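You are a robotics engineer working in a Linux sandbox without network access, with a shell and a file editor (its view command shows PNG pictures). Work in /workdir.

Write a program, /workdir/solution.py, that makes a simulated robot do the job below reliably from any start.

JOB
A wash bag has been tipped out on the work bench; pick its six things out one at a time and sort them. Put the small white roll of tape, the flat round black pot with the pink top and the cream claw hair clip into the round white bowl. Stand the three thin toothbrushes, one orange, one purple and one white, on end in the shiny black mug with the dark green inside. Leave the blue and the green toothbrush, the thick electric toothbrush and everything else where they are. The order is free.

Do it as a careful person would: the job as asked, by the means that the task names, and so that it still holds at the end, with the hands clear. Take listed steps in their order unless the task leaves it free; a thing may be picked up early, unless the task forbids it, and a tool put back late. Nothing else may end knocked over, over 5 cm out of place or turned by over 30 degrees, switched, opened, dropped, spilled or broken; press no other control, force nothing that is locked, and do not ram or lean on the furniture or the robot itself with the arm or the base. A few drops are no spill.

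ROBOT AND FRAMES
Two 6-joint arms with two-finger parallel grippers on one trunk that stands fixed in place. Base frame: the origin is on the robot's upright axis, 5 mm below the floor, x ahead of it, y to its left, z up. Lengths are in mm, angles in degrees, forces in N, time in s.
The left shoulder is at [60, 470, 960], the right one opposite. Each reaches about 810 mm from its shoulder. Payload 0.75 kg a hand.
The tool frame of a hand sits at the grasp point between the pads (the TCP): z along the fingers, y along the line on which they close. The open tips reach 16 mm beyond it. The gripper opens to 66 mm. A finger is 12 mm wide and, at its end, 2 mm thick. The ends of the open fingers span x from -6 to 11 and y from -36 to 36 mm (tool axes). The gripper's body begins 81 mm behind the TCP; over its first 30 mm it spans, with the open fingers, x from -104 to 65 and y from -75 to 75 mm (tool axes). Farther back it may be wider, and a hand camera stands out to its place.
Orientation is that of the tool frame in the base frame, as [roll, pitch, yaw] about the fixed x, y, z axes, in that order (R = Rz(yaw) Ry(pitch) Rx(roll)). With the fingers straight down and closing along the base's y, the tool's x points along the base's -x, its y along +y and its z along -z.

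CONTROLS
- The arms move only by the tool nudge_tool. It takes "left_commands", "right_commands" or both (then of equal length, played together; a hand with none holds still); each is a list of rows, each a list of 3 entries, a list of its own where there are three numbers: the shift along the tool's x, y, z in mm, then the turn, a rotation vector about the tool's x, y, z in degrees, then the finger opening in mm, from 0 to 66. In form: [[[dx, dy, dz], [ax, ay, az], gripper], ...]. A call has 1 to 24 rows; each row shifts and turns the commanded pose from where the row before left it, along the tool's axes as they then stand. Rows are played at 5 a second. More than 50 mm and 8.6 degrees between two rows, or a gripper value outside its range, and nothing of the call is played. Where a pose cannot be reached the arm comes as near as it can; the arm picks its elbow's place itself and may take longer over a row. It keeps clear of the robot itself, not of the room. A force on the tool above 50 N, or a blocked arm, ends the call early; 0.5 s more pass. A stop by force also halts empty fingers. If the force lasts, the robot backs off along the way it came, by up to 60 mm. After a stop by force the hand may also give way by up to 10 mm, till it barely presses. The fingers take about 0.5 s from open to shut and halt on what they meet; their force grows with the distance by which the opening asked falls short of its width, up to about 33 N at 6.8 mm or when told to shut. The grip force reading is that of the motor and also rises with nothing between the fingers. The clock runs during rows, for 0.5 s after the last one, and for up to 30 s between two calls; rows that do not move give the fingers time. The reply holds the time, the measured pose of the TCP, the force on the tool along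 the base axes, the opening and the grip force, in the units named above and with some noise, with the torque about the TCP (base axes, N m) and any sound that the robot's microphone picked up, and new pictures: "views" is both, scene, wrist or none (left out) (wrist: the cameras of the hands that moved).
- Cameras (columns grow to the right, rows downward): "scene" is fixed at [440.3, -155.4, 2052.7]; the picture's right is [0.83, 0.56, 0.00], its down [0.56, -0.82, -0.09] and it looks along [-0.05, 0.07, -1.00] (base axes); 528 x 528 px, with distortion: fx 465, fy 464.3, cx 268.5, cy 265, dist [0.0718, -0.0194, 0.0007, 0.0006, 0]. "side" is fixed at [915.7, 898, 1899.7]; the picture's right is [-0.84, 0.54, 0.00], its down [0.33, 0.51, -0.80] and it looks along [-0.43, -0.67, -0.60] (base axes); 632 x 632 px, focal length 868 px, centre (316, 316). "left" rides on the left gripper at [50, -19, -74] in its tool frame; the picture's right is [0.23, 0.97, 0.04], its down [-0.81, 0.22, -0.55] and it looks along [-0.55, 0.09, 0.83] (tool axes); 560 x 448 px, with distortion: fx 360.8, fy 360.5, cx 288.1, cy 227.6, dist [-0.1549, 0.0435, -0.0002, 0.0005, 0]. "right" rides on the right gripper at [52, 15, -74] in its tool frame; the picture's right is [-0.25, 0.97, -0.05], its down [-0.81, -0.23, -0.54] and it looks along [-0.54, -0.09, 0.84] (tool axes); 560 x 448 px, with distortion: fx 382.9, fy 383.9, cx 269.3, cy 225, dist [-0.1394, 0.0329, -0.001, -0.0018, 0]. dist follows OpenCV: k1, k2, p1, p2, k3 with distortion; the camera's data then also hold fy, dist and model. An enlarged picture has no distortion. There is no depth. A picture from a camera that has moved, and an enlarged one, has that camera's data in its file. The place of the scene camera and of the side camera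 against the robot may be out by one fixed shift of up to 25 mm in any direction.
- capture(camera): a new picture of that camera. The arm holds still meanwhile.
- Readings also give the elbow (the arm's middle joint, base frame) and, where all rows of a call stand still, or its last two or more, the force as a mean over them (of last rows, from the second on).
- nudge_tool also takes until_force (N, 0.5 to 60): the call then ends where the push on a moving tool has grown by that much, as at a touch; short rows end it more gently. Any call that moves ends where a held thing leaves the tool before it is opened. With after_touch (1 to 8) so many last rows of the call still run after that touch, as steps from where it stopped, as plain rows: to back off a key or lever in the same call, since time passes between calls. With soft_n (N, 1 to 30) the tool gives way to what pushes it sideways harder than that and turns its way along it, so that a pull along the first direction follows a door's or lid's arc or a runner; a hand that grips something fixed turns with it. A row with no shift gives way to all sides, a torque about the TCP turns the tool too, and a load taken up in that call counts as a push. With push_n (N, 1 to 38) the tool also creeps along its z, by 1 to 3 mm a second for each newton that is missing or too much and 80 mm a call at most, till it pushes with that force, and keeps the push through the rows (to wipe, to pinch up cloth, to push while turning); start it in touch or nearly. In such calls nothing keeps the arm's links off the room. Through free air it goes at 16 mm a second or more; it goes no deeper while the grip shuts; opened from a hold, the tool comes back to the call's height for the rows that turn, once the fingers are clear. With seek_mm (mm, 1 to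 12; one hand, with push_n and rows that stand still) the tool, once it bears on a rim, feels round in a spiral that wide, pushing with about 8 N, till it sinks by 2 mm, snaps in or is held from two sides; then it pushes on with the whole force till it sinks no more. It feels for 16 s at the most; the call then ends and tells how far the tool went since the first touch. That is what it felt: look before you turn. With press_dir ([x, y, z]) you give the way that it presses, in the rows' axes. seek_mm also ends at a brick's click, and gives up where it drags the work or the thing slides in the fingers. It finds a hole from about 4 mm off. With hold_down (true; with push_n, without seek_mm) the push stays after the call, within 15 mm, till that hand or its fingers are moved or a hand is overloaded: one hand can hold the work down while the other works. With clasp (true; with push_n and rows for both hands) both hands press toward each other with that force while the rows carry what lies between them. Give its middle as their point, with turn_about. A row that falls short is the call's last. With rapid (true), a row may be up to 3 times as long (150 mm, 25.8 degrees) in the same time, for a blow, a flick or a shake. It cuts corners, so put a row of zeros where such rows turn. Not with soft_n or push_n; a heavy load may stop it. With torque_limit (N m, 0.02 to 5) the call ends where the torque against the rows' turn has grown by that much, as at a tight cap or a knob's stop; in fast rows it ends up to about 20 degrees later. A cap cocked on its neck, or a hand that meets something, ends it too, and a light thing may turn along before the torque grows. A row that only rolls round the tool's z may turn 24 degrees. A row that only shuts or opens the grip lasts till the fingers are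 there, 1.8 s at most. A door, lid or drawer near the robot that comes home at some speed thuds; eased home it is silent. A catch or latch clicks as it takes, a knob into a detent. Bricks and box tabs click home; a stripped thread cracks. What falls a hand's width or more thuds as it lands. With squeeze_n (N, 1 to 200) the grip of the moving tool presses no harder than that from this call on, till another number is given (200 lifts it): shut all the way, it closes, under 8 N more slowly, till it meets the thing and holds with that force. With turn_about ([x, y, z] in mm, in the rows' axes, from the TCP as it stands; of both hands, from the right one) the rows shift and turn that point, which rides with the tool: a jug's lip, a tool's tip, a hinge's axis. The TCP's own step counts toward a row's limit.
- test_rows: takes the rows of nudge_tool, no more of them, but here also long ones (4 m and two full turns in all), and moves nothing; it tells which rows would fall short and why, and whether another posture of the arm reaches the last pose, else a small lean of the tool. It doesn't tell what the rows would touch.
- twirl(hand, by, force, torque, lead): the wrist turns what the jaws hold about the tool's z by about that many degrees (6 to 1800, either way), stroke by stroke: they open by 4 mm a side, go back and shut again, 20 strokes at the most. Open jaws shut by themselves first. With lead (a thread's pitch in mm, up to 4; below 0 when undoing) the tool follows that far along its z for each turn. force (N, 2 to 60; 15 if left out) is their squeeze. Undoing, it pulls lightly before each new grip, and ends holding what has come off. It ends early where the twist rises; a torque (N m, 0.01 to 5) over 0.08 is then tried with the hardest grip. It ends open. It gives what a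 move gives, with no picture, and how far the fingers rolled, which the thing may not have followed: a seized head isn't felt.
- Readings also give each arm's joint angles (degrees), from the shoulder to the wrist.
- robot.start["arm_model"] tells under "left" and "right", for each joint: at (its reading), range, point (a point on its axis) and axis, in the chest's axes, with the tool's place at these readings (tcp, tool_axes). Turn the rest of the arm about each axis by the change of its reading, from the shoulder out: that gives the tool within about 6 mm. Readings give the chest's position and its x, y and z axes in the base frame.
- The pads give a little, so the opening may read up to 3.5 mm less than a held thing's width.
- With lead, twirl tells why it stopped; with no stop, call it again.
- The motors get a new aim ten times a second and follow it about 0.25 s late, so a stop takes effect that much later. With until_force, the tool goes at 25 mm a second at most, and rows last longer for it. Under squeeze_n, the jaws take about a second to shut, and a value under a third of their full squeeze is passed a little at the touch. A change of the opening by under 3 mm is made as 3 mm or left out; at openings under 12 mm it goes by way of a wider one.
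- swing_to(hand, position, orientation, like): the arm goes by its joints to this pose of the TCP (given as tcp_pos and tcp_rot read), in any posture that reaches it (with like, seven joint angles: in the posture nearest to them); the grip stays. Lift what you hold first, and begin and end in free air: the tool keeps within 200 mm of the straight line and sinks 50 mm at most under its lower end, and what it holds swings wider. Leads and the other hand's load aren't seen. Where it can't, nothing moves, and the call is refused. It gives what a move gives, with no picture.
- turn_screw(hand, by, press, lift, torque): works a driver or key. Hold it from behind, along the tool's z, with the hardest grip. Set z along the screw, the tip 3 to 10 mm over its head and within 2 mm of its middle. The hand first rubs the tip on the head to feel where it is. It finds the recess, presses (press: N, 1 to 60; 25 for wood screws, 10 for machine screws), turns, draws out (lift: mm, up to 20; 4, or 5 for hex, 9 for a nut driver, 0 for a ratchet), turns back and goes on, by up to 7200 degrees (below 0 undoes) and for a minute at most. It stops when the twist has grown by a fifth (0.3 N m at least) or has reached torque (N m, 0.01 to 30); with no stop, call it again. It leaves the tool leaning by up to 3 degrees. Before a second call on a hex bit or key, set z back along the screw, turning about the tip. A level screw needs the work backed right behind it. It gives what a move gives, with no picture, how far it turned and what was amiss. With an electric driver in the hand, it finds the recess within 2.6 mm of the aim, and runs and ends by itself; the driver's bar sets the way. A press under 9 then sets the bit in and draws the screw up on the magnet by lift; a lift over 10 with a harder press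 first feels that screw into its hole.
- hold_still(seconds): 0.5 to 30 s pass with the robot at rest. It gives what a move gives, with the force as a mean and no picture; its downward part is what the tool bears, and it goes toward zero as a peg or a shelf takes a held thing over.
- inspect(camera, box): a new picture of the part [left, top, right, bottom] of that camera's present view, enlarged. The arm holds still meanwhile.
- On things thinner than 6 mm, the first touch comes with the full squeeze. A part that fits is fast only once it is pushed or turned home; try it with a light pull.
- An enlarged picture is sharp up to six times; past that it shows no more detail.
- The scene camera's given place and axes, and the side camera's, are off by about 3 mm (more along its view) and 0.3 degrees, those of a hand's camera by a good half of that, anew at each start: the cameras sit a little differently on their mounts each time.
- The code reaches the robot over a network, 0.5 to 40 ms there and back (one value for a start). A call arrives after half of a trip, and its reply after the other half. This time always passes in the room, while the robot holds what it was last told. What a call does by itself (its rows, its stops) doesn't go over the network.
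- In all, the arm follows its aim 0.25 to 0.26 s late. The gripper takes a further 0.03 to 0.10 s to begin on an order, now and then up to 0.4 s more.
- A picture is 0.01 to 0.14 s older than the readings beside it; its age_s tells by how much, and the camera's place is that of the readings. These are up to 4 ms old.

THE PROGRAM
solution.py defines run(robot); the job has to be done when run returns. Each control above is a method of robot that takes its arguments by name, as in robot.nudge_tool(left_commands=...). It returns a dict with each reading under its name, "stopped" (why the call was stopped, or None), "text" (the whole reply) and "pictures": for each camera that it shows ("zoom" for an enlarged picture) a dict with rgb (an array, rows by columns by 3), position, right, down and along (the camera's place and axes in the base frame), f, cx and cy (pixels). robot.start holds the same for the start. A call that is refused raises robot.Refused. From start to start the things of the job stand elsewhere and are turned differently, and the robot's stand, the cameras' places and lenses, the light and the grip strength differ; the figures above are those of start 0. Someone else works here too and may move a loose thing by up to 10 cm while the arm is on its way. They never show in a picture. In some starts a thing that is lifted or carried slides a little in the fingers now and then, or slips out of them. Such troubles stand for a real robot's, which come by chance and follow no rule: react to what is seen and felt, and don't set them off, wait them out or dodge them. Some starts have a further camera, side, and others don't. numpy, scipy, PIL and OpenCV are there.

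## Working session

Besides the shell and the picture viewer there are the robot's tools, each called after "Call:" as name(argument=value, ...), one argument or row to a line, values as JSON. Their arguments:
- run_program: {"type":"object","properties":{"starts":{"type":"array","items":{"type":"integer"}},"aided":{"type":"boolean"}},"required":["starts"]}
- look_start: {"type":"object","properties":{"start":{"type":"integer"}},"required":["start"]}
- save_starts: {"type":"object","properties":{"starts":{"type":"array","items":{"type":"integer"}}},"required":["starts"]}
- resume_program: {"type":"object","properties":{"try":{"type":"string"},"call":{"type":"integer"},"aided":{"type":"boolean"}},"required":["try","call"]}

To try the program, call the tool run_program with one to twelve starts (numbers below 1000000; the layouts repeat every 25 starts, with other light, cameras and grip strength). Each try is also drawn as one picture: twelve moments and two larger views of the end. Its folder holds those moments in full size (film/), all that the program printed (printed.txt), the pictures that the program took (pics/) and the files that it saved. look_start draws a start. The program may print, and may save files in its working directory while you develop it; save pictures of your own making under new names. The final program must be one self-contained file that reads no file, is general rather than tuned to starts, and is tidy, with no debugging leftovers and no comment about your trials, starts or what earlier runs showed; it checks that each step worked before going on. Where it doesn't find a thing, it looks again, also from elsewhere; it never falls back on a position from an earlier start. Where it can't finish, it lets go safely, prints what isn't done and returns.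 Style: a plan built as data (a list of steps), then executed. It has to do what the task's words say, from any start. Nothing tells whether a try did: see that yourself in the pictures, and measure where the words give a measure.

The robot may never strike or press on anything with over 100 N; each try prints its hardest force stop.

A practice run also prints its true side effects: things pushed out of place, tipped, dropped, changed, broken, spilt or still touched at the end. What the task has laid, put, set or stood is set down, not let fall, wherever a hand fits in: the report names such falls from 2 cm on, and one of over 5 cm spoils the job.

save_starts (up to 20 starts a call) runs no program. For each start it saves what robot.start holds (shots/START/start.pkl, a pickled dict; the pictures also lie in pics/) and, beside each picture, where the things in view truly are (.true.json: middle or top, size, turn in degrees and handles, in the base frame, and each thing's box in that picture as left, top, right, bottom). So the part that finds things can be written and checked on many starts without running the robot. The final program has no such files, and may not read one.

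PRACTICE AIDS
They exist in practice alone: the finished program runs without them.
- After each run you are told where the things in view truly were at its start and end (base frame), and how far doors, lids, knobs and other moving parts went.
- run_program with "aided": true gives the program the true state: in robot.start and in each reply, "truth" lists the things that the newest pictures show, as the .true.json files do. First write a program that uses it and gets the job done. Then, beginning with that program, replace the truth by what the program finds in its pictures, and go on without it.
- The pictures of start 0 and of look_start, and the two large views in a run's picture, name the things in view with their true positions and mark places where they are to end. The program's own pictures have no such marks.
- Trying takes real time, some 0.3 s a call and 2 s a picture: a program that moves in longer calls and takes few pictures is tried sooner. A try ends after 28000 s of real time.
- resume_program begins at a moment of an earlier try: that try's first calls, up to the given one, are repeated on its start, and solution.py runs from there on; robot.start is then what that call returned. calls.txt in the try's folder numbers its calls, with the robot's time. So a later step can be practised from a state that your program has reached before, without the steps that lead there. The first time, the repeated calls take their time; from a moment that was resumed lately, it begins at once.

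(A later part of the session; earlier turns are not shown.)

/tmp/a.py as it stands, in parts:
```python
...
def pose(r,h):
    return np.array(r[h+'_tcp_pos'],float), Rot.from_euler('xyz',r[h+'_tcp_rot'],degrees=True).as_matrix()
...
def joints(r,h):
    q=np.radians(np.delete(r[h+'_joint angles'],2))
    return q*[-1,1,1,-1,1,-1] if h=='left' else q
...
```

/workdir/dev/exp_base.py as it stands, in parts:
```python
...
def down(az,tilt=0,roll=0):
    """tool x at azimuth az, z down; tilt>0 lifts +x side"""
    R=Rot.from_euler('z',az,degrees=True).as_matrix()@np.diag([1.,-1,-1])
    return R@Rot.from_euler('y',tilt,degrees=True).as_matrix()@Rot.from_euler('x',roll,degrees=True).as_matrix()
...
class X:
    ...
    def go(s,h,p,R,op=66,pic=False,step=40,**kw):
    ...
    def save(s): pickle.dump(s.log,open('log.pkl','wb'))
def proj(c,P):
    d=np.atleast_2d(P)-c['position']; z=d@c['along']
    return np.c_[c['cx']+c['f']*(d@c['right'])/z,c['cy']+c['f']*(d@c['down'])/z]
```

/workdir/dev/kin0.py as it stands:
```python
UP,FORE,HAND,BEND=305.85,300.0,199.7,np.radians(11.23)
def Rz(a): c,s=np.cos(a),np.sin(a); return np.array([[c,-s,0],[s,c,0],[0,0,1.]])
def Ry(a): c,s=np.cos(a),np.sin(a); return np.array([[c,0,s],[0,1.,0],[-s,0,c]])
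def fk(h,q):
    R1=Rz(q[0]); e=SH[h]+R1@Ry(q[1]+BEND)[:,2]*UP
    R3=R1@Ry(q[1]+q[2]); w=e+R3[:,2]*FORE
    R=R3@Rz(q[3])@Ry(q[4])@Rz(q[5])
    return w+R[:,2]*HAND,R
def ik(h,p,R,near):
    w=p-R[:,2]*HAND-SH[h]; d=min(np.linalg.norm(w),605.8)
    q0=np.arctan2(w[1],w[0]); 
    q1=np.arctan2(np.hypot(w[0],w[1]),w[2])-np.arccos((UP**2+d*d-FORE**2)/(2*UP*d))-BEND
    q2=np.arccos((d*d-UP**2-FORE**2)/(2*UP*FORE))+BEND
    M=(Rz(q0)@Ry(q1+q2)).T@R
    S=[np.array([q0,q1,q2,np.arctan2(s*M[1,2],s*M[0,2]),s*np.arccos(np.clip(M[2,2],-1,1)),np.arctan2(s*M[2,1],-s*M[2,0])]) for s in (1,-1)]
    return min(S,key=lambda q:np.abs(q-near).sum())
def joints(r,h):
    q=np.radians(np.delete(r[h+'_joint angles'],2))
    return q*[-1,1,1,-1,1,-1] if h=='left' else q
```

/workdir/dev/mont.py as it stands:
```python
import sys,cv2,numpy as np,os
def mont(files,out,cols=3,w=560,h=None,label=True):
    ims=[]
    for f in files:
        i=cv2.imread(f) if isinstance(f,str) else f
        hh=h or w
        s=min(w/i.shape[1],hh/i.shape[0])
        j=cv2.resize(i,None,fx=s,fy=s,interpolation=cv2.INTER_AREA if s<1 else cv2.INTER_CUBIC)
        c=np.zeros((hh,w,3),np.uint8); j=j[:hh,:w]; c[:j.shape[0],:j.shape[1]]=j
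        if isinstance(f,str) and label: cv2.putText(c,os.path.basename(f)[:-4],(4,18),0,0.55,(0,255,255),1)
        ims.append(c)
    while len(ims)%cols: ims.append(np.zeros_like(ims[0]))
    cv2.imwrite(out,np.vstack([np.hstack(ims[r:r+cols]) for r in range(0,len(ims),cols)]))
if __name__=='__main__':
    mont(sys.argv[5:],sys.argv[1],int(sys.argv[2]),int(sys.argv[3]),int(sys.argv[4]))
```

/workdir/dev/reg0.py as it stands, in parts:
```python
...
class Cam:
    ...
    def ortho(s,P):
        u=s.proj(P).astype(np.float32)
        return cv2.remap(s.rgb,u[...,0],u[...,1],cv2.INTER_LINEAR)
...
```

Call:
run_program(
  starts=[0,4],
  aided=true,
)

```text
start 0: the program ran to its end; ended at 51 s after 37 calls; force stops 0; side effects: none; picture: runs/004_start0/film.png
truly, at the start (base frame, mm): tape roll middle [516.0, -63.0, 925.0], turned 78.0 degrees; washing bowl middle [537.0, 234.0, 941.0], turned -5.0 degrees; gel pot middle [418.0, -39.0, 920.0], turned 81.0 degrees; hair clip middle [477.0, -240.0, 930.0], turned 162.0 degrees; toothbrush middle [566.0, -97.0, 919.0], turned 82.0 degrees; tooth mug middle [502.0, -413.0, 964.0], turned -167.0 degrees; toothbrush middle [595.0, -116.0, 919.0], turned -95.0 degrees; toothbrush middle [486.0, -77.0, 919.0], turned 84.0 degrees; cleaning cloth middle [521.0, 527.0, 914.0], its own corners [[613.0, 449.0, 914.0], [599.0, 614.0, 914.0], [434.0, 603.0, 914.0], [448.0, 438.0, 915.0]], 100% lying open; fifth hair clip jaw middle [483.0, -228.0, 930.0], turned to -0.0 degrees (shut 0.0, open 45.0); saline bottle cap middle [649.0, -193.0, 1014.0], turned -41.0 degrees; folded glasses middle [584.0, 710.0, 933.0], turned -105.0 degrees; saline bottle middle [649.0, -193.0, 965.0], turned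 -41.0 degrees
truly, at the end (base frame, mm): tape roll middle [516.0, -63.0, 925.0], turned 78.0 degrees; washing bowl middle [537.0, 234.0, 941.0], turned -5.0 degrees; gel pot middle [418.0, -39.0, 920.0], turned 81.0 degrees; hair clip middle [477.0, -240.0, 930.0], turned 162.0 degrees; toothbrush middle [566.0, -97.0, 919.0], turned 82.0 degrees; tooth mug middle [502.0, -413.0, 964.0], turned -167.0 degrees; toothbrush middle [595.0, -116.0, 919.0], turned -95.0 degrees; toothbrush middle [486.0, -77.0, 919.0], turned 84.0 degrees; fifth hair clip jaw middle [483.0, -228.0, 930.0], turned to -0.0 degrees (shut 0.0, open 45.0); saline bottle cap middle [649.0, -193.0, 1014.0], turned -41.0 degrees; saline bottle middle [649.0, -193.0, 965.0], turned -41.0 degrees; cleaning cloth middle [521.0, 527.0, 914.0], its own corners [[613.0, 449.0, 914.0], [599.0, 614.0, 914.0], [434.0, 603.0, 914.0], [448.0, 438.0, 915.0]], 100% lying open; pill crusher lever middle [657.0, -414.0, 1012.0], turned to -75.0 degrees (shut -75.0, open 0.0); pill crusher middle [629.0, -442.0, 933.0], turned -45.0 degrees; battery tester middle [720.0, -95.0, 927.0], turned -65.0 degrees; dental drawer middle [548.0, 52.0, 772.0], slid to 0.0 (shut 0.0, open 348.0)
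truly, parts that move: fifth hair clip jaw turns from 0 (shut) to 45 (open) degrees: -0 at the start, -0 to -0 on the way, -0 at the end; pill crusher lever turns from -75 (shut) to 0 (open) degrees: -75 at the start, -75 to -75 on the way, -75 at the end; battery tester slider slides from 0 (shut) to 15 (open) mm: -0 at the start, -0 to -0 on the way, -0 at the end; dental drawer slides from 0 (shut) to 348 (open) mm: 0 at the start, 0 to 0 on the way, 0 at the end; tablet drawer slides from 0 (shut) to 348 (open) mm: 0 at the start, 0 to 0 on the way, 0 at the end
clock: 51.3
left_tcp_pos: [300.2, 470.3, 1157.8]
left_tcp_rot: [180.0, -0.3, 180.0]
left_force: [1.2, 0.5, 1.3]
left_mean force: [1.01, 0.16, 1.51]
left_wrist_torque: [0.1, 0.01, 0.01]
left_opening: 66.1
left_gripper_force: 0.1
left_joint angles: [-0.1, -19.3, 0.0, 90.9, 0.0, 108.8, -0.2]
left_elbow: [17.0, 469.9, 1262.9]
right_tcp_pos: [380.1, -188.2, 985.6]
right_tcp_rot: [179.9, -0.9, -139.8]
right_force: [11.7, 10.9, 6.1]
right_mean force: [12.05, 11.29, 5.16]
right_wrist_torque: [-0.25, 0.41, -0.08]
right_opening: 66.1
right_gripper_force: 0.1
right_joint angles: [41.3, 14.8, 0.0, 84.7, 0.1, 81.5, 1.1]
right_elbow: [161.0, -381.0, 1235.0]
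right joints allow a turn about the tool's z of: [170.0, -170.0]
chest position: [0.1, -0.1, 960.1]
chest axes: [[1.0, 0.0, 0.0], [0.0, 1.0, 0.0], [0.0, 0.0, 1.0]]

start 4: the program ran to its end; ended at 51 s after 37 calls; force stops 0; side effects: none; picture: runs/004_start4/film.png
truly, at the start (base frame, mm): tape roll middle [435.0, -23.0, 849.0], turned 84.0 degrees; washing bowl middle [422.0, 193.0, 864.0], turned -24.0 degrees; gel pot middle [349.0, 20.0, 842.0], turned -164.0 degrees; hair clip middle [375.0, -202.0, 852.0], turned -162.0 degrees; toothbrush middle [492.0, -89.0, 840.0], turned 79.0 degrees; tooth mug middle [452.0, -303.0, 881.0], turned 176.0 degrees; toothbrush middle [449.0, -42.0, 840.0], turned 84.0 degrees; toothbrush middle [414.0, -51.0, 840.0], turned 85.0 degrees; fifth hair clip jaw middle [373.0, -188.0, 852.0], turned to -0.0 degrees (shut 0.0, open 45.0); saline bottle cap middle [580.0, -182.0, 938.0], turned -154.0 degrees; saline bottle middle [580.0, -182.0, 887.0], turned -154.0 degrees; rechargeable battery middle [568.0, 118.0, 843.0], turned -82.0 degrees; rechargeable battery middle [594.0, 121.0, 843.0], turned -82.0 degrees; battery tray middle [606.0, 123.0, 840.0], turned -82.0 degrees; rechargeable battery middle [620.0, 125.0, 843.0], turned -82.0 degrees; pill crusher lever middle [649.0, -351.0, 926.0], turned to -75.0 degrees (shut -75.0, open 0.0)
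truly, at the end (base frame, mm): tape roll middle [435.0, -23.0, 849.0], turned 84.0 degrees; washing bowl middle [422.0, 193.0, 864.0], turned -24.0 degrees; gel pot middle [349.0, 20.0, 842.0], turned -164.0 degrees; hair clip middle [375.0, -202.0, 852.0], turned -162.0 degrees; toothbrush middle [492.0, -89.0, 840.0], turned 79.0 degrees; tooth mug middle [452.0, -303.0, 881.0], turned 176.0 degrees; toothbrush middle [449.0, -42.0, 840.0], turned 84.0 degrees; toothbrush middle [414.0, -51.0, 840.0], turned 85.0 degrees; fifth hair clip jaw middle [373.0, -188.0, 852.0], turned to -0.0 degrees (shut 0.0, open 45.0); saline bottle cap middle [580.0, -182.0, 938.0], turned -154.0 degrees; saline bottle middle [580.0, -182.0, 887.0], turned -154.0 degrees; battery tester slider middle [624.0, -70.0, 861.0], slid to -0.0 (shut 0.0, open 14.0); battery tester middle [610.0, -34.0, 847.0], turned -94.0 degrees; pill crusher lever middle [649.0, -351.0, 926.0], turned to -75.0 degrees (shut -75.0, open 0.0); pill crusher middle [623.0, -378.0, 853.0], turned -44.0 degrees; tablet middle [540.0, -486.0, 839.0], turned -139.0 degrees
truly, parts that move: fifth hair clip jaw turns from 0 (shut) to 45 (open) degrees: -0 at the start, -0 to -0 on the way, -0 at the end; pill crusher lever turns from -75 (shut) to 0 (open) degrees: -75 at the start, -75 to -75 on the way, -75 at the end; battery tester slider slides from 0 (shut) to 14 (open) mm: -0 at the start, -0 to -0 on the way, -0 at the end; tablet drawer slides from 0 (shut) to 321 (open) mm: 0 at the start, 0 to 0 on the way, 0 at the end
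clock: 51.5
left_tcp_pos: [279.3, 81.6, 1115.6]
left_tcp_rot: [179.2, -0.3, -180.0]
left_force: [-4.0, 7.4, -7.7]
left_mean force: [-4.79, 9.13, -7.73]
left_wrist_torque: [-0.32, -0.06, -0.01]
left_opening: 65.9
left_gripper_force: 0.0
left_joint angles: [60.6, 21.5, 0.0, 49.4, -0.1, 109.9, 60.5]
left_elbow: [141.1, 326.0, 1217.0]
right_tcp_pos: [381.5, -187.6, 919.1]
right_tcp_rot: [-180.0, 0.6, -139.9]
right_force: [1.2, 3.6, 6.8]
right_mean force: [2.0, 2.87, 6.12]
right_wrist_torque: [-0.25, 0.24, -0.01]
right_opening: 65.9
right_gripper_force: 0.1
right_joint angles: [41.3, 17.4, 0.0, 94.1, 0.0, 68.0, 1.2]
right_elbow: [170.0, -373.0, 1228.9]
right joints allow a turn about the tool's z of: [170.0, -170.0]
chest position: [-0.2, 0.1, 959.9]
chest axes: [[1.0, 0.0, 0.0], [0.0, 1.0, 0.0], [0.0, 0.0, 1.0]]
```

```bash
cd /workdir; ls runs; cat runs/004*/out.txt;  cat runs/005*/out.txt | cut -d'e' -f2- | head -24
```

```text
003_start0
004_start0
004_start4
still 0.8 [ 285.6 -210.7  292.5] e [-0.2  0.3 -0.2] mv [ 0.1 -0.   0.1 -0.  -0.  -0. ] qe [ 0.06 -0.    0.05 -0.   -0.05 -0.04] [2.2, 2.9, 3.7] None
still 3.5 [ 285.6 -210.7  292.5] e [-0.2  0.3 -0.2] mv [0. 0. 0. 0. 0. 0.] qe [ 0.06 -0.    0.05 -0.   -0.05 -0.04] [1.8, 3.2, 3.2] None
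move 5.2 [ 420. -150.  150.] e [-5.9 -2.4  1. ] mv [ -7.2  20.1  -0.9   0.1 -19.7 -46.7] qe [ 0.21 -1.41  2.1   0.11 -0.49  0.63] [-19.1, -15.8, -10.8] None
still 5.9 [ 420. -150.  150.] e [-4.7 -1.9  0.6] mv [-0.   0.2 -0.3 -0.  -0.  -0.2] qe [ 0.16 -1.19  1.83  0.11 -0.54  0.48] [-18.7, -16.5, -9.8] None
still 6.7 [ 420. -150.  150.] e [-4.7 -1.9  0.6] mv [0. 0. 0. 0. 0. 0.] qe [ 0.16 -1.19  1.83  0.11 -0.54  0.48] [-19.6, -14.8, -9.9] None
still 8.4 [ 420. -150.  150.] e [-4.7 -1.9  0.6] mv [0. 0. 0. 0. 0. 0.] qe [ 0.16 -1.19  1.83  0.11 -0.54  0.48] [-18.2, -15.6, -10.7] None
still 12.1 [ 420. -150.  150.] e [-4.7 -1.9  0.6] mv [0. 0. 0. 0. 0. 0.] qe [ 0.16 -1.19  1.83  0.11 -0.54  0.48] [-18.3, -15.4, -10.0] None
down 13.0 [ 420. -150.   90.] e [-0.6  1.9  0.1] mv [  0.    0.4  11.    0.  -11.   -0.2] qe [ 0.17  0.59 -0.97  0.12  0.87  0.27] [11.2, 9.5, 7.3] None
still 13.7 [ 420. -150.   90.] e [-0.7  1.8 -0.7] mv [-0.   0.1  0.1  0.  -0.  -0. ] qe [ 0.17  0.64 -0.89  0.12  0.85  0.26] [8.1, 7.1, 5.0] None
still 14.4 [ 420. -150.   90.] e [-0.7  1.8 -0.7] mv [0. 0. 0. 0. 0. 0.] qe [ 0.17  0.64 -0.89  0.12  0.85  0.26] [8.2, 6.9, 5.3] None
still 16.2 [ 420. -150.   90.] e [-0.7  1.8 -0.7] mv [0. 0. 0. 0. 0. 0.] qe [ 0.17  0.64 -0.89  0.12  0.85  0.26] [7.9, 6.2, 5.2] None
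still 19.9 [ 420. -150.   90.] e [-0.7  1.8 -0.7] mv [0. 0. 0. 0. 0. 0.] qe [ 0.17  0.64 -0.89  0.12  0.85  0.26] [8.2, 6.9, 5.7] None
up3 20.6 [ 420. -150.   93.] e [-0.8  1.6 -3.7] mv [-0.  -0.   0.1 -0.  -0.  -0.3] qe [ 0.16  0.6  -0.26  0.12  0.25 -0.04] [-3.5, -1.3, -3.7] None
up3 21.3 [ 420. -150.   96.] e [-1.2  1.3 -5. ] mv [ 0.  -0.  -0.3  0.   0.4  0. ] qe [ 0.16  0.56  0.05  0.12  0.08 -0.04] [-13.1, -11.4, -10.3] None
up3 22.0 [ 420. -150.   99.] e [-1.9  0.8 -5.5] mv [ 0.  -0.  -0.4  0.   0.7  0. ] qe [ 0.17  0.52  0.22  0.13  0.16 -0.03] [-12.3, -9.7, -9.0] None
up3 22.8 [ 420. -150.  102.] e [-1.5  1.2 -4.9] mv [ 0.   0.1 -0.8 -0.   0.6  0. ] qe [ 0.17  0.56  0.04  0.12  0.2  -0.02] [-12.3, -10.8, -9.4] None
up3 23.5 [ 420. -150.  105.] e [-1.9  0.9 -6.1] mv [ 0.  -0.  -0.3  0.   0.4  0. ] qe [ 0.18  0.51  0.34  0.13  0.04 -0.02] [-12.2, -10.3, -8.5] None
up3 24.2 [ 420. -150.  108.] e [-1.4  1.4 -5. ] mv [ 0.   0.  -0.8 -0.   0.6  0. ] qe [ 0.19  0.51  0.13  0.12  0.05 -0.01] [-13.8, -11.5, -10.1] None
up 25.1 [ 420. -150.  160.] e [-0.8  1.2  2.1] mv [ -0.1   1.6 -14.   -0.   11.6  -0.1] qe [ 0.13  0.11 -0.59  0.1   0.38 -0.15] [-20.1, -17.1, -14.1] None
still 25.8 [ 420. -150.  160.] e [-0.7  1.4  2.9] mv [ 0.   0.2 -0.5  0.   0.4  0. ] qe [ 0.14  0.34 -1.13  0.1   0.79 -0.14] [-22.1, -18.8, -14.5] None
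still 26.6 [ 420. -150.  160.] e [-0.7  1.4  2.9] mv [0. 0. 0. 0. 0. 0.] qe [ 0.14  0.34 -1.13  0.1   0.79 -0.14] [-21.0, -18.4, -15.3] None
still 28.3 [ 420. -150.  160.] e [-0.7  1.4  2.9] mv [0. 0. 0. 0. 0. 0.] qe [ 0.14  0.34 -1.13  0.1   0.79 -0.14] [-20.5, -18.7, -16.1] None
still 32.0 [ 420. -150.  160.] e [-0.7  1.4  2.9] mv [0. 0. 0. 0. 0. 0.] qe [ 0.14  0.34 -1.13  0.1   0.79 -0.14] [-21.4, -18.3, -16.0] None
dn3 32.7 [ 420. -150.  157.] e [0.  2.2 6. ] mv [ 0.   0.  -0.  -0.  -0.3  0. ] qe [ 0.16  0.56 -2.1   0.1   1.24 -0.12] [6.1, 4.4, 10.2] None
dn3 33.4 [ 420. -150.  154.] e [ 0.3  2.1 -0.2] mv [-0.   0.   1.8  0.  -1.2 -0. ] qe [ 0.12  0.76 -1.21  0.11  0.75 -0.16] [10.7, 9.2, 10.8] None
dn3 34.2 [ 420. -150.  151.] e [ 0.6  2.5 -1.8] mv [ 0.   0.1  0.8  0.  -0.7  0. ] qe [ 0.13  0.99 -1.28  0.12  0.79 -0.15] [12.1, 10.9, 10.1] None
dn3 34.9 [ 420. -150.  148.] e [ 1.2  2.7 -3. ] mv [-0.   0.1  0.6  0.  -0.5 -0. ] qe [ 0.1   1.28 -1.52  0.12  0.94 -0.18] [12.9, 12.9, 10.4] None
dn3 35.6 [ 420. -150.  145.] e [ 1.   2.8 -6.3] mv [ 0.   0.   1.2  0.  -0.8  0. ] qe [ 0.12  1.47 -1.19  0.13  0.81 -0.16] [16.3, 15.1, 10.9] None
dn3 36.3 [ 420. -150.  142.] e [  0.8   2.7 -10.9] mv [ 0.   0.1  1.3 -0.1 -0.9  0. ] qe [ 0.16  1.7  -0.66  0.04  0.56 -0.13] [20.2, 17.9, 9.9] None
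in 37.2 [ 380. -190.  142.] e [ 2.2  4.7 -8.7] mv [ -0.4 -12.8  19.5   0.1  -6.8  -0.3] qe [ 0.22  2.03 -1.24  0.13  0.71  0.02] [15.3, 15.5, 8.5] None
still 38.0 [ 380. -190.  142.] e [ 1.4  3.8 -9.7] mv [-0.  -0.2  0.5  0.  -0.2 -0. ] qe [ 0.2   1.85 -0.78  0.13  0.53  0.  ] [16.0, 15.7, 7.0] None
still 38.7 [ 380. -190.  142.] e [ 1.4  3.8 -9.7] mv [0. 0. 0. 0. 0. 0.] qe [ 0.2   1.85 -0.78  0.13  0.53  0.  ] [16.3, 16.6, 7.6] None
still 40.4 [ 380. -190.  142.] e [ 1.4  3.8 -9.7] mv [0. 0. 0. 0. 0. 0.] qe [ 0.2   1.85 -0.78  0.13  0.53  0.  ] [17.0, 15.7, 8.1] None
still 44.1 [ 380. -190.  142.] e [ 1.4  3.8 -9.7] mv [0. 0. 0. 0. 0. 0.] qe [ 0.2   1.85 -0.78  0.13  0.53  0.  ] [17.4, 15.9, 8.5] None
slowdown 46.8 [ 380. -190.   80.] e [ 0.2  1.9 -5.3] mv [ -0.1  -0.1  11.1  -0.  -11.7  -0.1] qe [ 0.12  1.11 -0.57  0.12  0.46 -0.1 ] [12.6, 11.1, 5.2] None
still 47.5 [ 380. -190.   80.] e [ 0.2  1.9 -5.4] mv [ 0.  -0.1  0.1 -0.  -0.1  0. ] qe [ 0.12  1.04 -0.46  0.12  0.31 -0.1 ] [11.7, 11.2, 6.0] None
still 51.3 [ 380. -190.   80.] e [ 0.1  1.8 -5.4] mv [-0. -0.  0. -0. -0. -0.] qe [ 0.12  1.02 -0.42  0.12  0.3  -0.1 ] [11.7, 10.9, 6.1] None
still 0.8 [ 294.7 -196.8  312.7] e [0. 0. 0.] mv [0. 0. 0. 0. 0. 0.] qe [0. 0. 0. 0. 0. 0.] [1.8, 1.6, 1.9] None
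still 3.5 [ 294.7 -196.8  312.7] e [0. 0. 0.] mv [0. 0. 0. 0. 0. 0.] qe [0. 0. 0. 0. 0. 0.] [1.4, 1.2, 2.6] None
move 5.2 [ 420. -150.  150.] e [-2.2 -0.7  3.4] mv [ -7.6  22.1  -1.   -0.  -21.3 -47.4] qe [ 0.11 -0.13 -0.43  0.02  1.07  0.2 ] [-15.8, -11.6, -5.5] None
still 5.9 [ 420. -150.  150.] e [-1.2  0.   3. ] mv [-0.   0.2 -0.2 -0.  -0.1 -0.2] qe [ 0.09  0.06 -0.68  0.01  1.01 -0.01] [-15.2, -11.8, -5.4] None
still 6.7 [ 420. -150.  150.] e [-1.2  0.   3. ] mv [0. 0. 0. 0. 0. 0.] qe [ 0.09  0.06 -0.68  0.01  1.01 -0.01] [-15.0, -13.7, -4.2] None
still 8.4 [ 420. -150.  150.] e [-1.2  0.   3. ] mv [0. 0. 0. 0. 0. 0.] qe [ 0.09  0.06 -0.68  0.01  1.01 -0.01] [-15.4, -12.7, -4.6] None
still 12.1 [ 420. -150.  150.] e [-1.2  0.   3. ] mv [0. 0. 0. 0. 0. 0.] qe [ 0.09  0.06 -0.68  0.01  1.01 -0.01] [-15.1, -12.7, -4.2] None
down 13.0 [ 420. -150.   90.] e [0.8 1.4 7.2] mv [ -0.    1.6   8.1  -0.  -10.7  -0. ] qe [ 0.07 -0.4  -0.75 -0.01  0.65 -0.03] [2.9, 3.0, 6.3] None
still 13.8 [ 420. -150.   90.] e [0.7 1.4 6.3] mv [ 0.   0.   0.1 -0.  -0.2  0. ] qe [ 0.07 -0.37 -0.62 -0.01  0.49 -0.02] [2.8, 2.6, 6.0] None
still 14.5 [ 420. -150.   90.] e [0.7 1.4 6.3] mv [0. 0. 0. 0. 0. 0.] qe [ 0.07 -0.37 -0.62 -0.01  0.49 -0.02] [2.8, 3.4, 7.4] None
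still 16.2 [ 420. -150.   90.] e [0.7 1.4 6.3] mv [0. 0. 0. 0. 0. 0.] qe [ 0.07 -0.37 -0.62 -0.01  0.49 -0.02] [2.8, 2.6, 6.1] None
still 19.9 [ 420. -150.   90.] e [0.7 1.4 6.3] mv [0. 0. 0. 0. 0. 0.] qe [ 0.07 -0.37 -0.62 -0.01  0.49 -0.02] [2.9, 3.1, 6.1] None
up3 20.7 [ 420. -150.   93.] e [-0.2  0.7  2.2] mv [0.  0.1 0.  0.  0.3 0. ] qe [ 0.08 -0.12 -0.24 -0.    0.26 -0.02] [-14.0, -11.6, -2.6] None
up3 21.4 [ 420. -150.   96.] e [-0.9  0.2 -0.4] mv [ 0.   0.  -0.1  0.   0.4  0. ] qe [ 0.09  0.05 -0.01  0.01  0.15 -0.01] [-13.7, -11.6, -3.9] None
up3 22.1 [ 420. -150.   99.] e [-1.4 -0.3 -2.1] mv [-0.   0.  -0.3  0.   0.6 -0. ] qe [ 0.08  0.2   0.08  0.01  0.22 -0.02] [-10.8, -11.1, -4.8] None
up3 22.8 [ 420. -150.  102.] e [-2.1 -1.  -5. ] mv [-0.   0.  -0.   0.   0.3 -0. ] qe [ 0.07  0.35  0.41  0.02  0.04 -0.04] [-11.2, -9.2, -5.6] None
up3 23.6 [ 420. -150.  105.] e [-1.7 -0.6 -4.9] mv [ 0.  -0.  -0.6  0.   0.6  0. ] qe [ 0.07  0.45  0.22  0.02  0.13 -0.03] [-10.3, -9.9, -5.1] None
up3 24.3 [ 420. -150.  108.] e [-1.  -0.1 -4.9] mv [-0.  -0.  -0.5 -0.   0.5 -0. ] qe [ 0.06  0.54  0.06  0.02  0.09 -0.04] [-10.2, -9.1, -5.4] None
up 25.2 [ 420. -150.  160.] e [  0.1   0.9 -14.2] mv [-0.  -0.2 -7.9  0.   9.2 -0. ] qe [ 0.05  1.76 -0.11  0.05  0.15 -0.05] [-3.7, -2.5, -7.6] None
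still 25.9 [ 420. -150.  160.] e [  0.3   1.1 -12.8] mv [ 0.   0.  -0.3  0.   0.3  0. ] qe [ 0.05  1.8  -0.44  0.05  0.45 -0.05] [-4.4, -4.4, -7.2] None
still 26.7 [ 420. -150.  160.] e [  0.3   1.1 -12.8] mv [0. 0. 0. 0. 0. 0.] qe [ 0.05  1.8  -0.44  0.05  0.45 -0.05] [-4.6, -3.5, -7.5] None
still 28.4 [ 420. -150.  160.] e [  0.3   1.1 -12.8] mv [0. 0. 0. 0. 0. 0.] qe [ 0.05  1.8  -0.44  0.05  0.45 -0.05] [-3.1, -5.2, -8.5] None
still 32.1 [ 420. -150.  160.] e [  0.3   1.1 -12.7] mv [ 0. -0. -0. -0.  0.  0.] qe [ 0.05  1.8  -0.46  0.05  0.46 -0.05] [-4.2, -2.9, -8.6] None
dn3 32.8 [ 420. -150.  157.] e [  1.4   1.9 -10. ] mv [-0.  -0.   0.1 -0.  -0.5 -0. ] qe [ 0.04  1.76 -0.92  0.04  0.57 -0.06] [15.8, 14.8, 4.3] None
dn3 33.6 [ 420. -150.  154.] e [ 1.3  2.1 -9.8] mv [ 0.  -0.   0.6 -0.  -0.6  0. ] qe [ 0.07  1.7  -0.87  0.04  0.47 -0.03] [15.7, 14.2, 4.6] None
dn3 34.3 [ 420. -150.  151.] e [ 1.4  1.9 -9.1] mv [-0.   0.   0.4 -0.  -0.4 -0. ] qe [ 0.04  1.68 -0.98  0.04  0.59 -0.06] [16.5, 13.4, 4.5] None
dn3 35.0 [ 420. -150.  148.] e [  1.1   1.5 -10.3] mv [-0.   0.1  0.7  0.  -0.7 -0. ] qe [ 0.03  1.69 -0.75  0.04  0.46 -0.07] [14.7, 14.5, 3.8] None
dn3 35.7 [ 420. -150.  145.] e [ 1.3  1.9 -8.2] mv [ 0.  -0.   0.2 -0.  -0.4  0. ] qe [ 0.05  1.59 -0.99  0.03  0.61 -0.05] [14.4, 13.1, 3.4] None
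dn3 36.5 [ 420. -150.  142.] e [ 0.6  1.4 -9.2] mv [ 0.   0.1  0.7  0.  -0.5  0. ] qe [ 0.06  1.58 -0.8   0.04  0.61 -0.04] [14.7, 14.3, 4.2] None
in 37.4 [ 380. -190.  142.] e [ 0.4  2.1 -6.4] mv [ -0.3 -11.4  17.2  -0.   -5.8  -0.3] qe [ 0.16  1.5  -0.93  0.03  0.83  0.06] [13.8, 12.5, 2.1] None
still 38.1 [ 380. -190.  142.] e [-0.5  1.4 -6.7] mv [ 0.  -0.2  0.4  0.  -0.2  0. ] qe [ 0.17  1.3  -0.57  0.03  0.68  0.07] [14.3, 13.9, 2.4] None
still 38.8 [ 380. -190.  142.] e [-0.5  1.4 -6.7] mv [0. 0. 0. 0. 0. 0.] qe [ 0.17  1.3  -0.57  0.03  0.68  0.07] [14.5, 13.8, 2.0] None
still 40.6 [ 380. -190.  142.] e [-0.5  1.4 -6.7] mv [0. 0. 0. 0. 0. 0.] qe [ 0.17  1.3  -0.57  0.03  0.68  0.07] [13.2, 14.3, 2.0] None
still 44.3 [ 380. -190.  142.] e [-0.5  1.4 -6.7] mv [0. 0. 0. 0. 0. 0.] qe [ 0.17  1.3  -0.57  0.03  0.68  0.07] [14.4, 13.1, 2.3] None
slowdown 47.0 [ 380. -190.   80.] e [1.4 2.4 6.2] mv [ -0.    1.8   7.1  -0.  -10.9  -0. ] qe [ 0.12 -0.34 -0.75 -0.01  0.49  0.03] [1.7, 2.3, 6.8] None
still 47.7 [ 380. -190.   80.] e [1.5 2.4 6.1] mv [-0.  -0.   0.1 -0.  -0.1 -0. ] qe [ 0.12 -0.38 -0.67 -0.02  0.35  0.02] [1.5, 2.2, 6.1] None
still 51.5 [ 380. -190.   80.] e [1.5 2.4 6.1] mv [-0.   0.1 -0.1  0.   0.1 -0. ] qe [ 0.12 -0.32 -0.76 -0.01  0.48  0.02] [1.2, 3.6, 6.8] Nonecat: 'runs/005*/out.txt': No such file or directory
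```

```bash
cd /workdir; cat dev/exp_base.py dev/kin0.py > solution.py; cat >> solution.py <<'E'
def run(robot):
    x=X(robot); h='right'
    import builtins
    pr=builtins.print
    globals()['print']=lambda *a,**k:None
    P=robot.start['pictures']
    def zoom(cam,p,half):
        c=P[cam]; u=proj(c,p)[0]; k=half*c['f']/np.linalg.norm(c['position']-p)
        x.zoom(cam,np.clip([u[0]-k,u[1]-k,u[0]+k,u[1]+k],0,c['rgb'].shape[0]-1))
    for p,k in [((477,-240,930),45),((520,-90,920),110),((537,234,941),90),((502,-413,964),80)]:
        zoom('side',np.array(p),k)
    x.go(h,[420,-200,1200],down(216))
    x.go(h,[470,-170,1200],down(216,-75))
    x.go(h,[470,-170,1300],down(216,-75))
    c=P['scene']['position']
    for roll,op in ((0,66),(0,20),(90,20),(160,20)):
        R=down(216,-75)@Rz(np.radians(roll))
        R=down(216,-88)@Rz(np.radians(roll))
        x.go(h,[500,-150,1450],R,op=op); x.go(h,[500,-150,1450],R,op=op)
        zoom('scene',np.array([500,-150,1450])-R[:,2]*95,135)
    x.go(h,[470,-170,1300],down(216,-75))
    x.go(h,[420,-200,1200],down(216))
    x.go(h,[400,-215,1000],down(162,-25),pic=True)
    x.zoom(h,[140,20,420,244])
    x.go(h,[420,-200,1100],down(216))
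    x.go(h,[450,-310,1060],down(252,0),pic=True)
    x.zoom(h,[140,60,420,284])
    x.save()
E
```

```text
(no output)
```

Call:
run_program(
  starts=[0],
  aided=true,
)

```text
start 0: the program ran to its end; ended at 29 s after 28 calls; force stops 1, the hardest at 50 N; side effects: none; picture: runs/005_start0/film.png
truly, at the start (base frame, mm): tape roll middle [516.0, -63.0, 925.0], turned 78.0 degrees; washing bowl middle [537.0, 234.0, 941.0], turned -5.0 degrees; gel pot middle [418.0, -39.0, 920.0], turned 81.0 degrees; hair clip middle [477.0, -240.0, 930.0], turned 162.0 degrees; toothbrush middle [566.0, -97.0, 919.0], turned 82.0 degrees; tooth mug middle [502.0, -413.0, 964.0], turned -167.0 degrees; toothbrush middle [595.0, -116.0, 919.0], turned -95.0 degrees; toothbrush middle [486.0, -77.0, 919.0], turned 84.0 degrees; cleaning cloth middle [521.0, 527.0, 914.0], its own corners [[613.0, 449.0, 914.0], [599.0, 614.0, 914.0], [434.0, 603.0, 914.0], [448.0, 438.0, 915.0]], 100% lying open; fifth hair clip jaw middle [483.0, -228.0, 930.0], turned to -0.0 degrees (shut 0.0, open 45.0); saline bottle cap middle [649.0, -193.0, 1014.0], turned -41.0 degrees; folded glasses middle [584.0, 710.0, 933.0], turned -105.0 degrees; saline bottle middle [649.0, -193.0, 965.0], turned -41.0 degrees
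truly, at the end (base frame, mm): tape roll middle [516.0, -63.0, 925.0], turned 78.0 degrees; washing bowl middle [537.0, 234.0, 941.0], turned -5.0 degrees; gel pot middle [418.0, -39.0, 920.0], turned 81.0 degrees; hair clip middle [477.0, -240.0, 930.0], turned 162.0 degrees; toothbrush middle [566.0, -97.0, 919.0], turned 82.0 degrees; tooth mug middle [502.0, -413.0, 964.0], turned -167.0 degrees; toothbrush middle [595.0, -116.0, 919.0], turned -95.0 degrees; toothbrush middle [486.0, -77.0, 919.0], turned 84.0 degrees; fifth hair clip jaw middle [483.0, -228.0, 930.0], turned to -0.0 degrees (shut 0.0, open 45.0); pill crusher lever middle [657.0, -414.0, 1012.0], turned to -75.0 degrees (shut -75.0, open 0.0); pill crusher middle [629.0, -442.0, 933.0], turned -45.0 degrees; cleaning cloth middle [521.0, 527.0, 914.0], its own corners [[613.0, 449.0, 914.0], [599.0, 614.0, 914.0], [434.0, 603.0, 914.0], [448.0, 438.0, 915.0]], 100% lying open; saline bottle cap middle [649.0, -193.0, 1014.0], turned -41.0 degrees; tablet middle [656.0, -567.0, 918.0], turned -99.0 degrees; tablet middle [651.0, -599.0, 918.0], turned -99.0 degrees; saline bottle middle [649.0, -193.0, 965.0], turned -41.0 degrees
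truly, parts that move: fifth hair clip jaw turns from 0 (shut) to 45 (open) degrees: -0 at the start, -0 to -0 on the way, -0 at the end; pill crusher lever turns from -75 (shut) to 0 (open) degrees: -75 at the start, -75 to -75 on the way, -75 at the end; battery tester slider slides from 0 (shut) to 15 (open) mm: -0 at the start, -0 to -0 on the way, -0 at the end; tablet drawer slides from 0 (shut) to 348 (open) mm: 0 at the start, 0 to 0 on the way, 0 at the end
```

```bash
cd /workdir/runs/005_start0/pics; python3 /workdir/dev/mont.py /workdir/pics/a.png 4 500 500 *_zoom.png
```

```text
(no output)
```

View /workdir/pics/a.png

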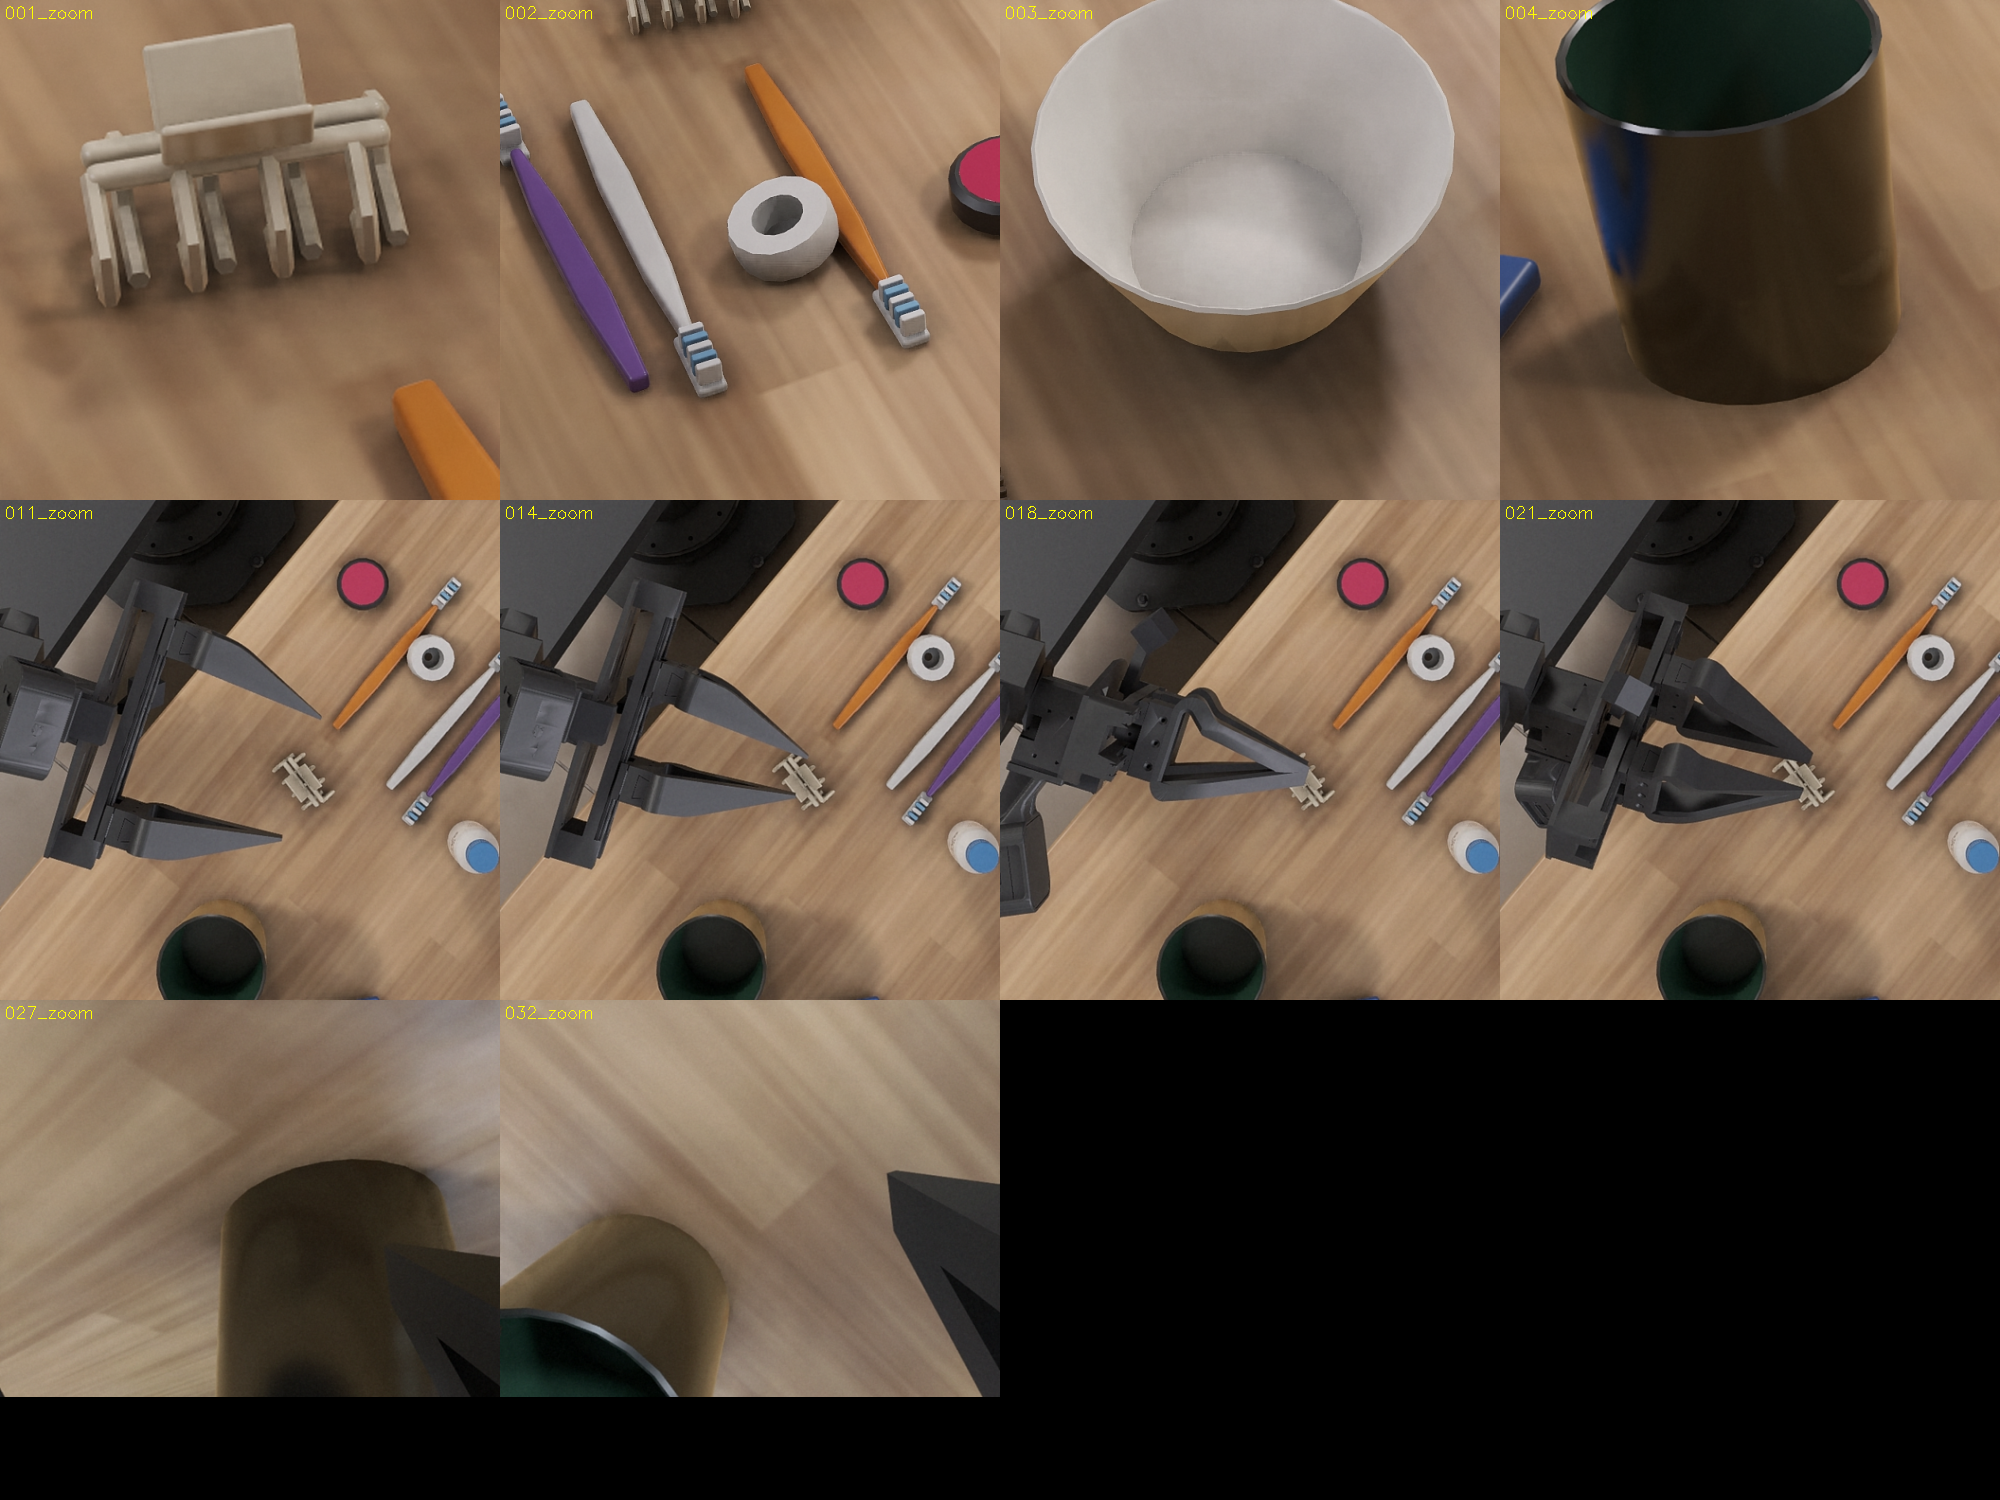

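```bash
cd /workdir; cat dev/exp_base.py dev/kin0.py > /tmp/a.py; cat >> /tmp/a.py <<'E'
import sys; sys.path.insert(0,'dev')
from reg0 import Cam
np.set_printoptions(suppress=True,precision=1,linewidth=200)
log=pickle.load(open('runs/005_start0/log.pkl','rb'))
ims=[]
for k,a,r in log:
    if k=='go':
        last=r
        h,p,R=a; print(p,r['right_tcp_pos'],np.degrees(joints(r,h)),r['right_force'],r['stopped'],r['right_opening'])
        if r['stopped']: print([l for l in r['text'].split('\n') if not l.startswith(('left','right_','chest'))])
    if k=='zoom' and a=='scene':
        c=Cam(r['pictures']['zoom']); p,R=pose(last,'right')
        ax=1 if abs(R[2,1])<0.7 else 0
        A,Zz=np.meshgrid(np.arange(-125,100,.25),np.arange(-160,50,.25),indexing='ij')
        P=p+[-8,-19,-5]+A[...,None]*R[:,ax]+Zz[...,None]*R[:,2]
        o=(255*(c.ortho(P)[...,::-1]/255.)**0.6).astype(np.uint8).copy()
        for v in range(-120,100,20): cv2.line(o,(0,(v+125)*4),(900,(v+125)*4),(0,255,0),1); cv2.putText(o,str(v),(800,(v+125)*4),0,0.45,(0,0,0))
        for v in range(-160,50,20): cv2.line(o,((v+160)*4,0),((v+160)*4,900),(0,255,0),1); cv2.putText(o,str(v),((v+160)*4,14),0,0.45,(0,0,255))
        ims.append(o)
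cv2.imwrite('pics/a.png',np.hstack([ims[0],ims[2]]))
E
python3 /tmp/a.py
```

```text
[ 420. -200. 1200.] [355.4, -200.5, 1203.0] [ 42.5  17.3  37.3  -0.2 122.7  24.6] [-1.1, -1.6, -2.4] stopped in row 4 (right hand): the force on the tool passed its limit at 50 N (the readings are from after the stop); the commanded pose is now the measured one 66.1
['clock: 1.9', 'right hand out of reach, approached as far as the arm can: row 3 (row 3: joint 5 at its end (1 is at the shoulder); short by 14.0 mm and 4.0 degrees)', "right joints allow a turn about the tool's z of: [150.0, -200.0]", 'stops so far: 1, the hardest at 50 N', 'stopped in row 4 (right hand): the force on the tool passed its limit at 50 N (the readings are from after the stop); the commanded pose is now the measured one']
[ 470. -170. 1200.] [412.7, -187.0, 1197.9] [ 53.4 -14.8 108.9 -73.   36.7  79.3] [8.0, 12.8, 5.6] None 66.1
[ 470. -170. 1300.] [403.9, -192.5, 1297.2] [ 54.1 -15.   90.2 -54.4  45.4  54.1] [-2.0, -6.9, -11.4] None 66.1
[ 500. -150. 1450.] [430.5, -189.8, 1454.7] [ 50.6  -1.3  51.7 -46.   49.2  34.4] [-9.6, -11.9, -21.8] None 66.1
[ 500. -150. 1450.] [431.0, -189.8, 1456.3] [ 50.5  -1.   51.  -45.8  49.3  34.3] [-8.5, -9.7, -17.4] None 66.1
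[ 500. -150. 1450.] [430.8, -189.4, 1456.1] [ 50.5  -0.8  50.5 -44.9  49.7  33.7] [-10.8, -12.3, -23.5] None 20.3
[ 500. -150. 1450.] [430.8, -189.4, 1456.1] [ 50.5  -0.8  50.5 -44.9  49.7  33.7] [-9.8, -12.8, -23.1] None 20.3
[ 500. -150. 1450.] [432.8, -190.0, 1457.2] [ 50.2  -0.4  49.9 -44.7  49.7 123.5] [-1.8, 1.0, 4.4] None 20.3
[ 500. -150. 1450.] [432.8, -190.0, 1457.2] [ 50.2  -0.4  49.9 -44.7  49.7 123.8] [-1.1, 1.0, 5.0] None 20.3
[ 500. -150. 1450.] [433.0, -189.5, 1458.5] [ 50.2   0.1  48.7 -44.   50.3 175.5] [-8.8, -8.1, -16.8] None 20.3
[ 500. -150. 1450.] [433.0, -189.5, 1458.5] [ 50.2   0.1  48.7 -44.   50.3 175.5] [-8.4, -8.7, -16.4] None 20.3
[ 470. -170. 1300.] [423.7, -230.2, 1306.5] [ 47.8 -16.3  89.5 -50.3  44.7  33.3] [11.5, 10.2, 10.7] None 65.8
[ 420. -200. 1200.] [376.2, -271.7, 1212.2] [ 40.6  12.8  43.8 -19.3 123.6  11.2] [-18.5, -17.7, -32.4] None 65.8
[ 400. -215. 1000.] [375.9, -328.8, 1019.5] [ 45.4  -4.1 111.3 -40.2  77.4  90.7] [4.3, 3.8, 5.8] None 65.8
[ 420. -200. 1100.] [385.6, -296.7, 1114.6] [ 36.4   3.6  76.6 -15.9 102.   15.4] [-14.5, -9.8, -12.5] None 65.8
[ 450. -310. 1060.] [388.9, -414.9, 1100.6] [ 18.5  -6.1  90.7 -15.3  94.3 -36.9] [15.4, 6.0, 9.2] None 65.8
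```

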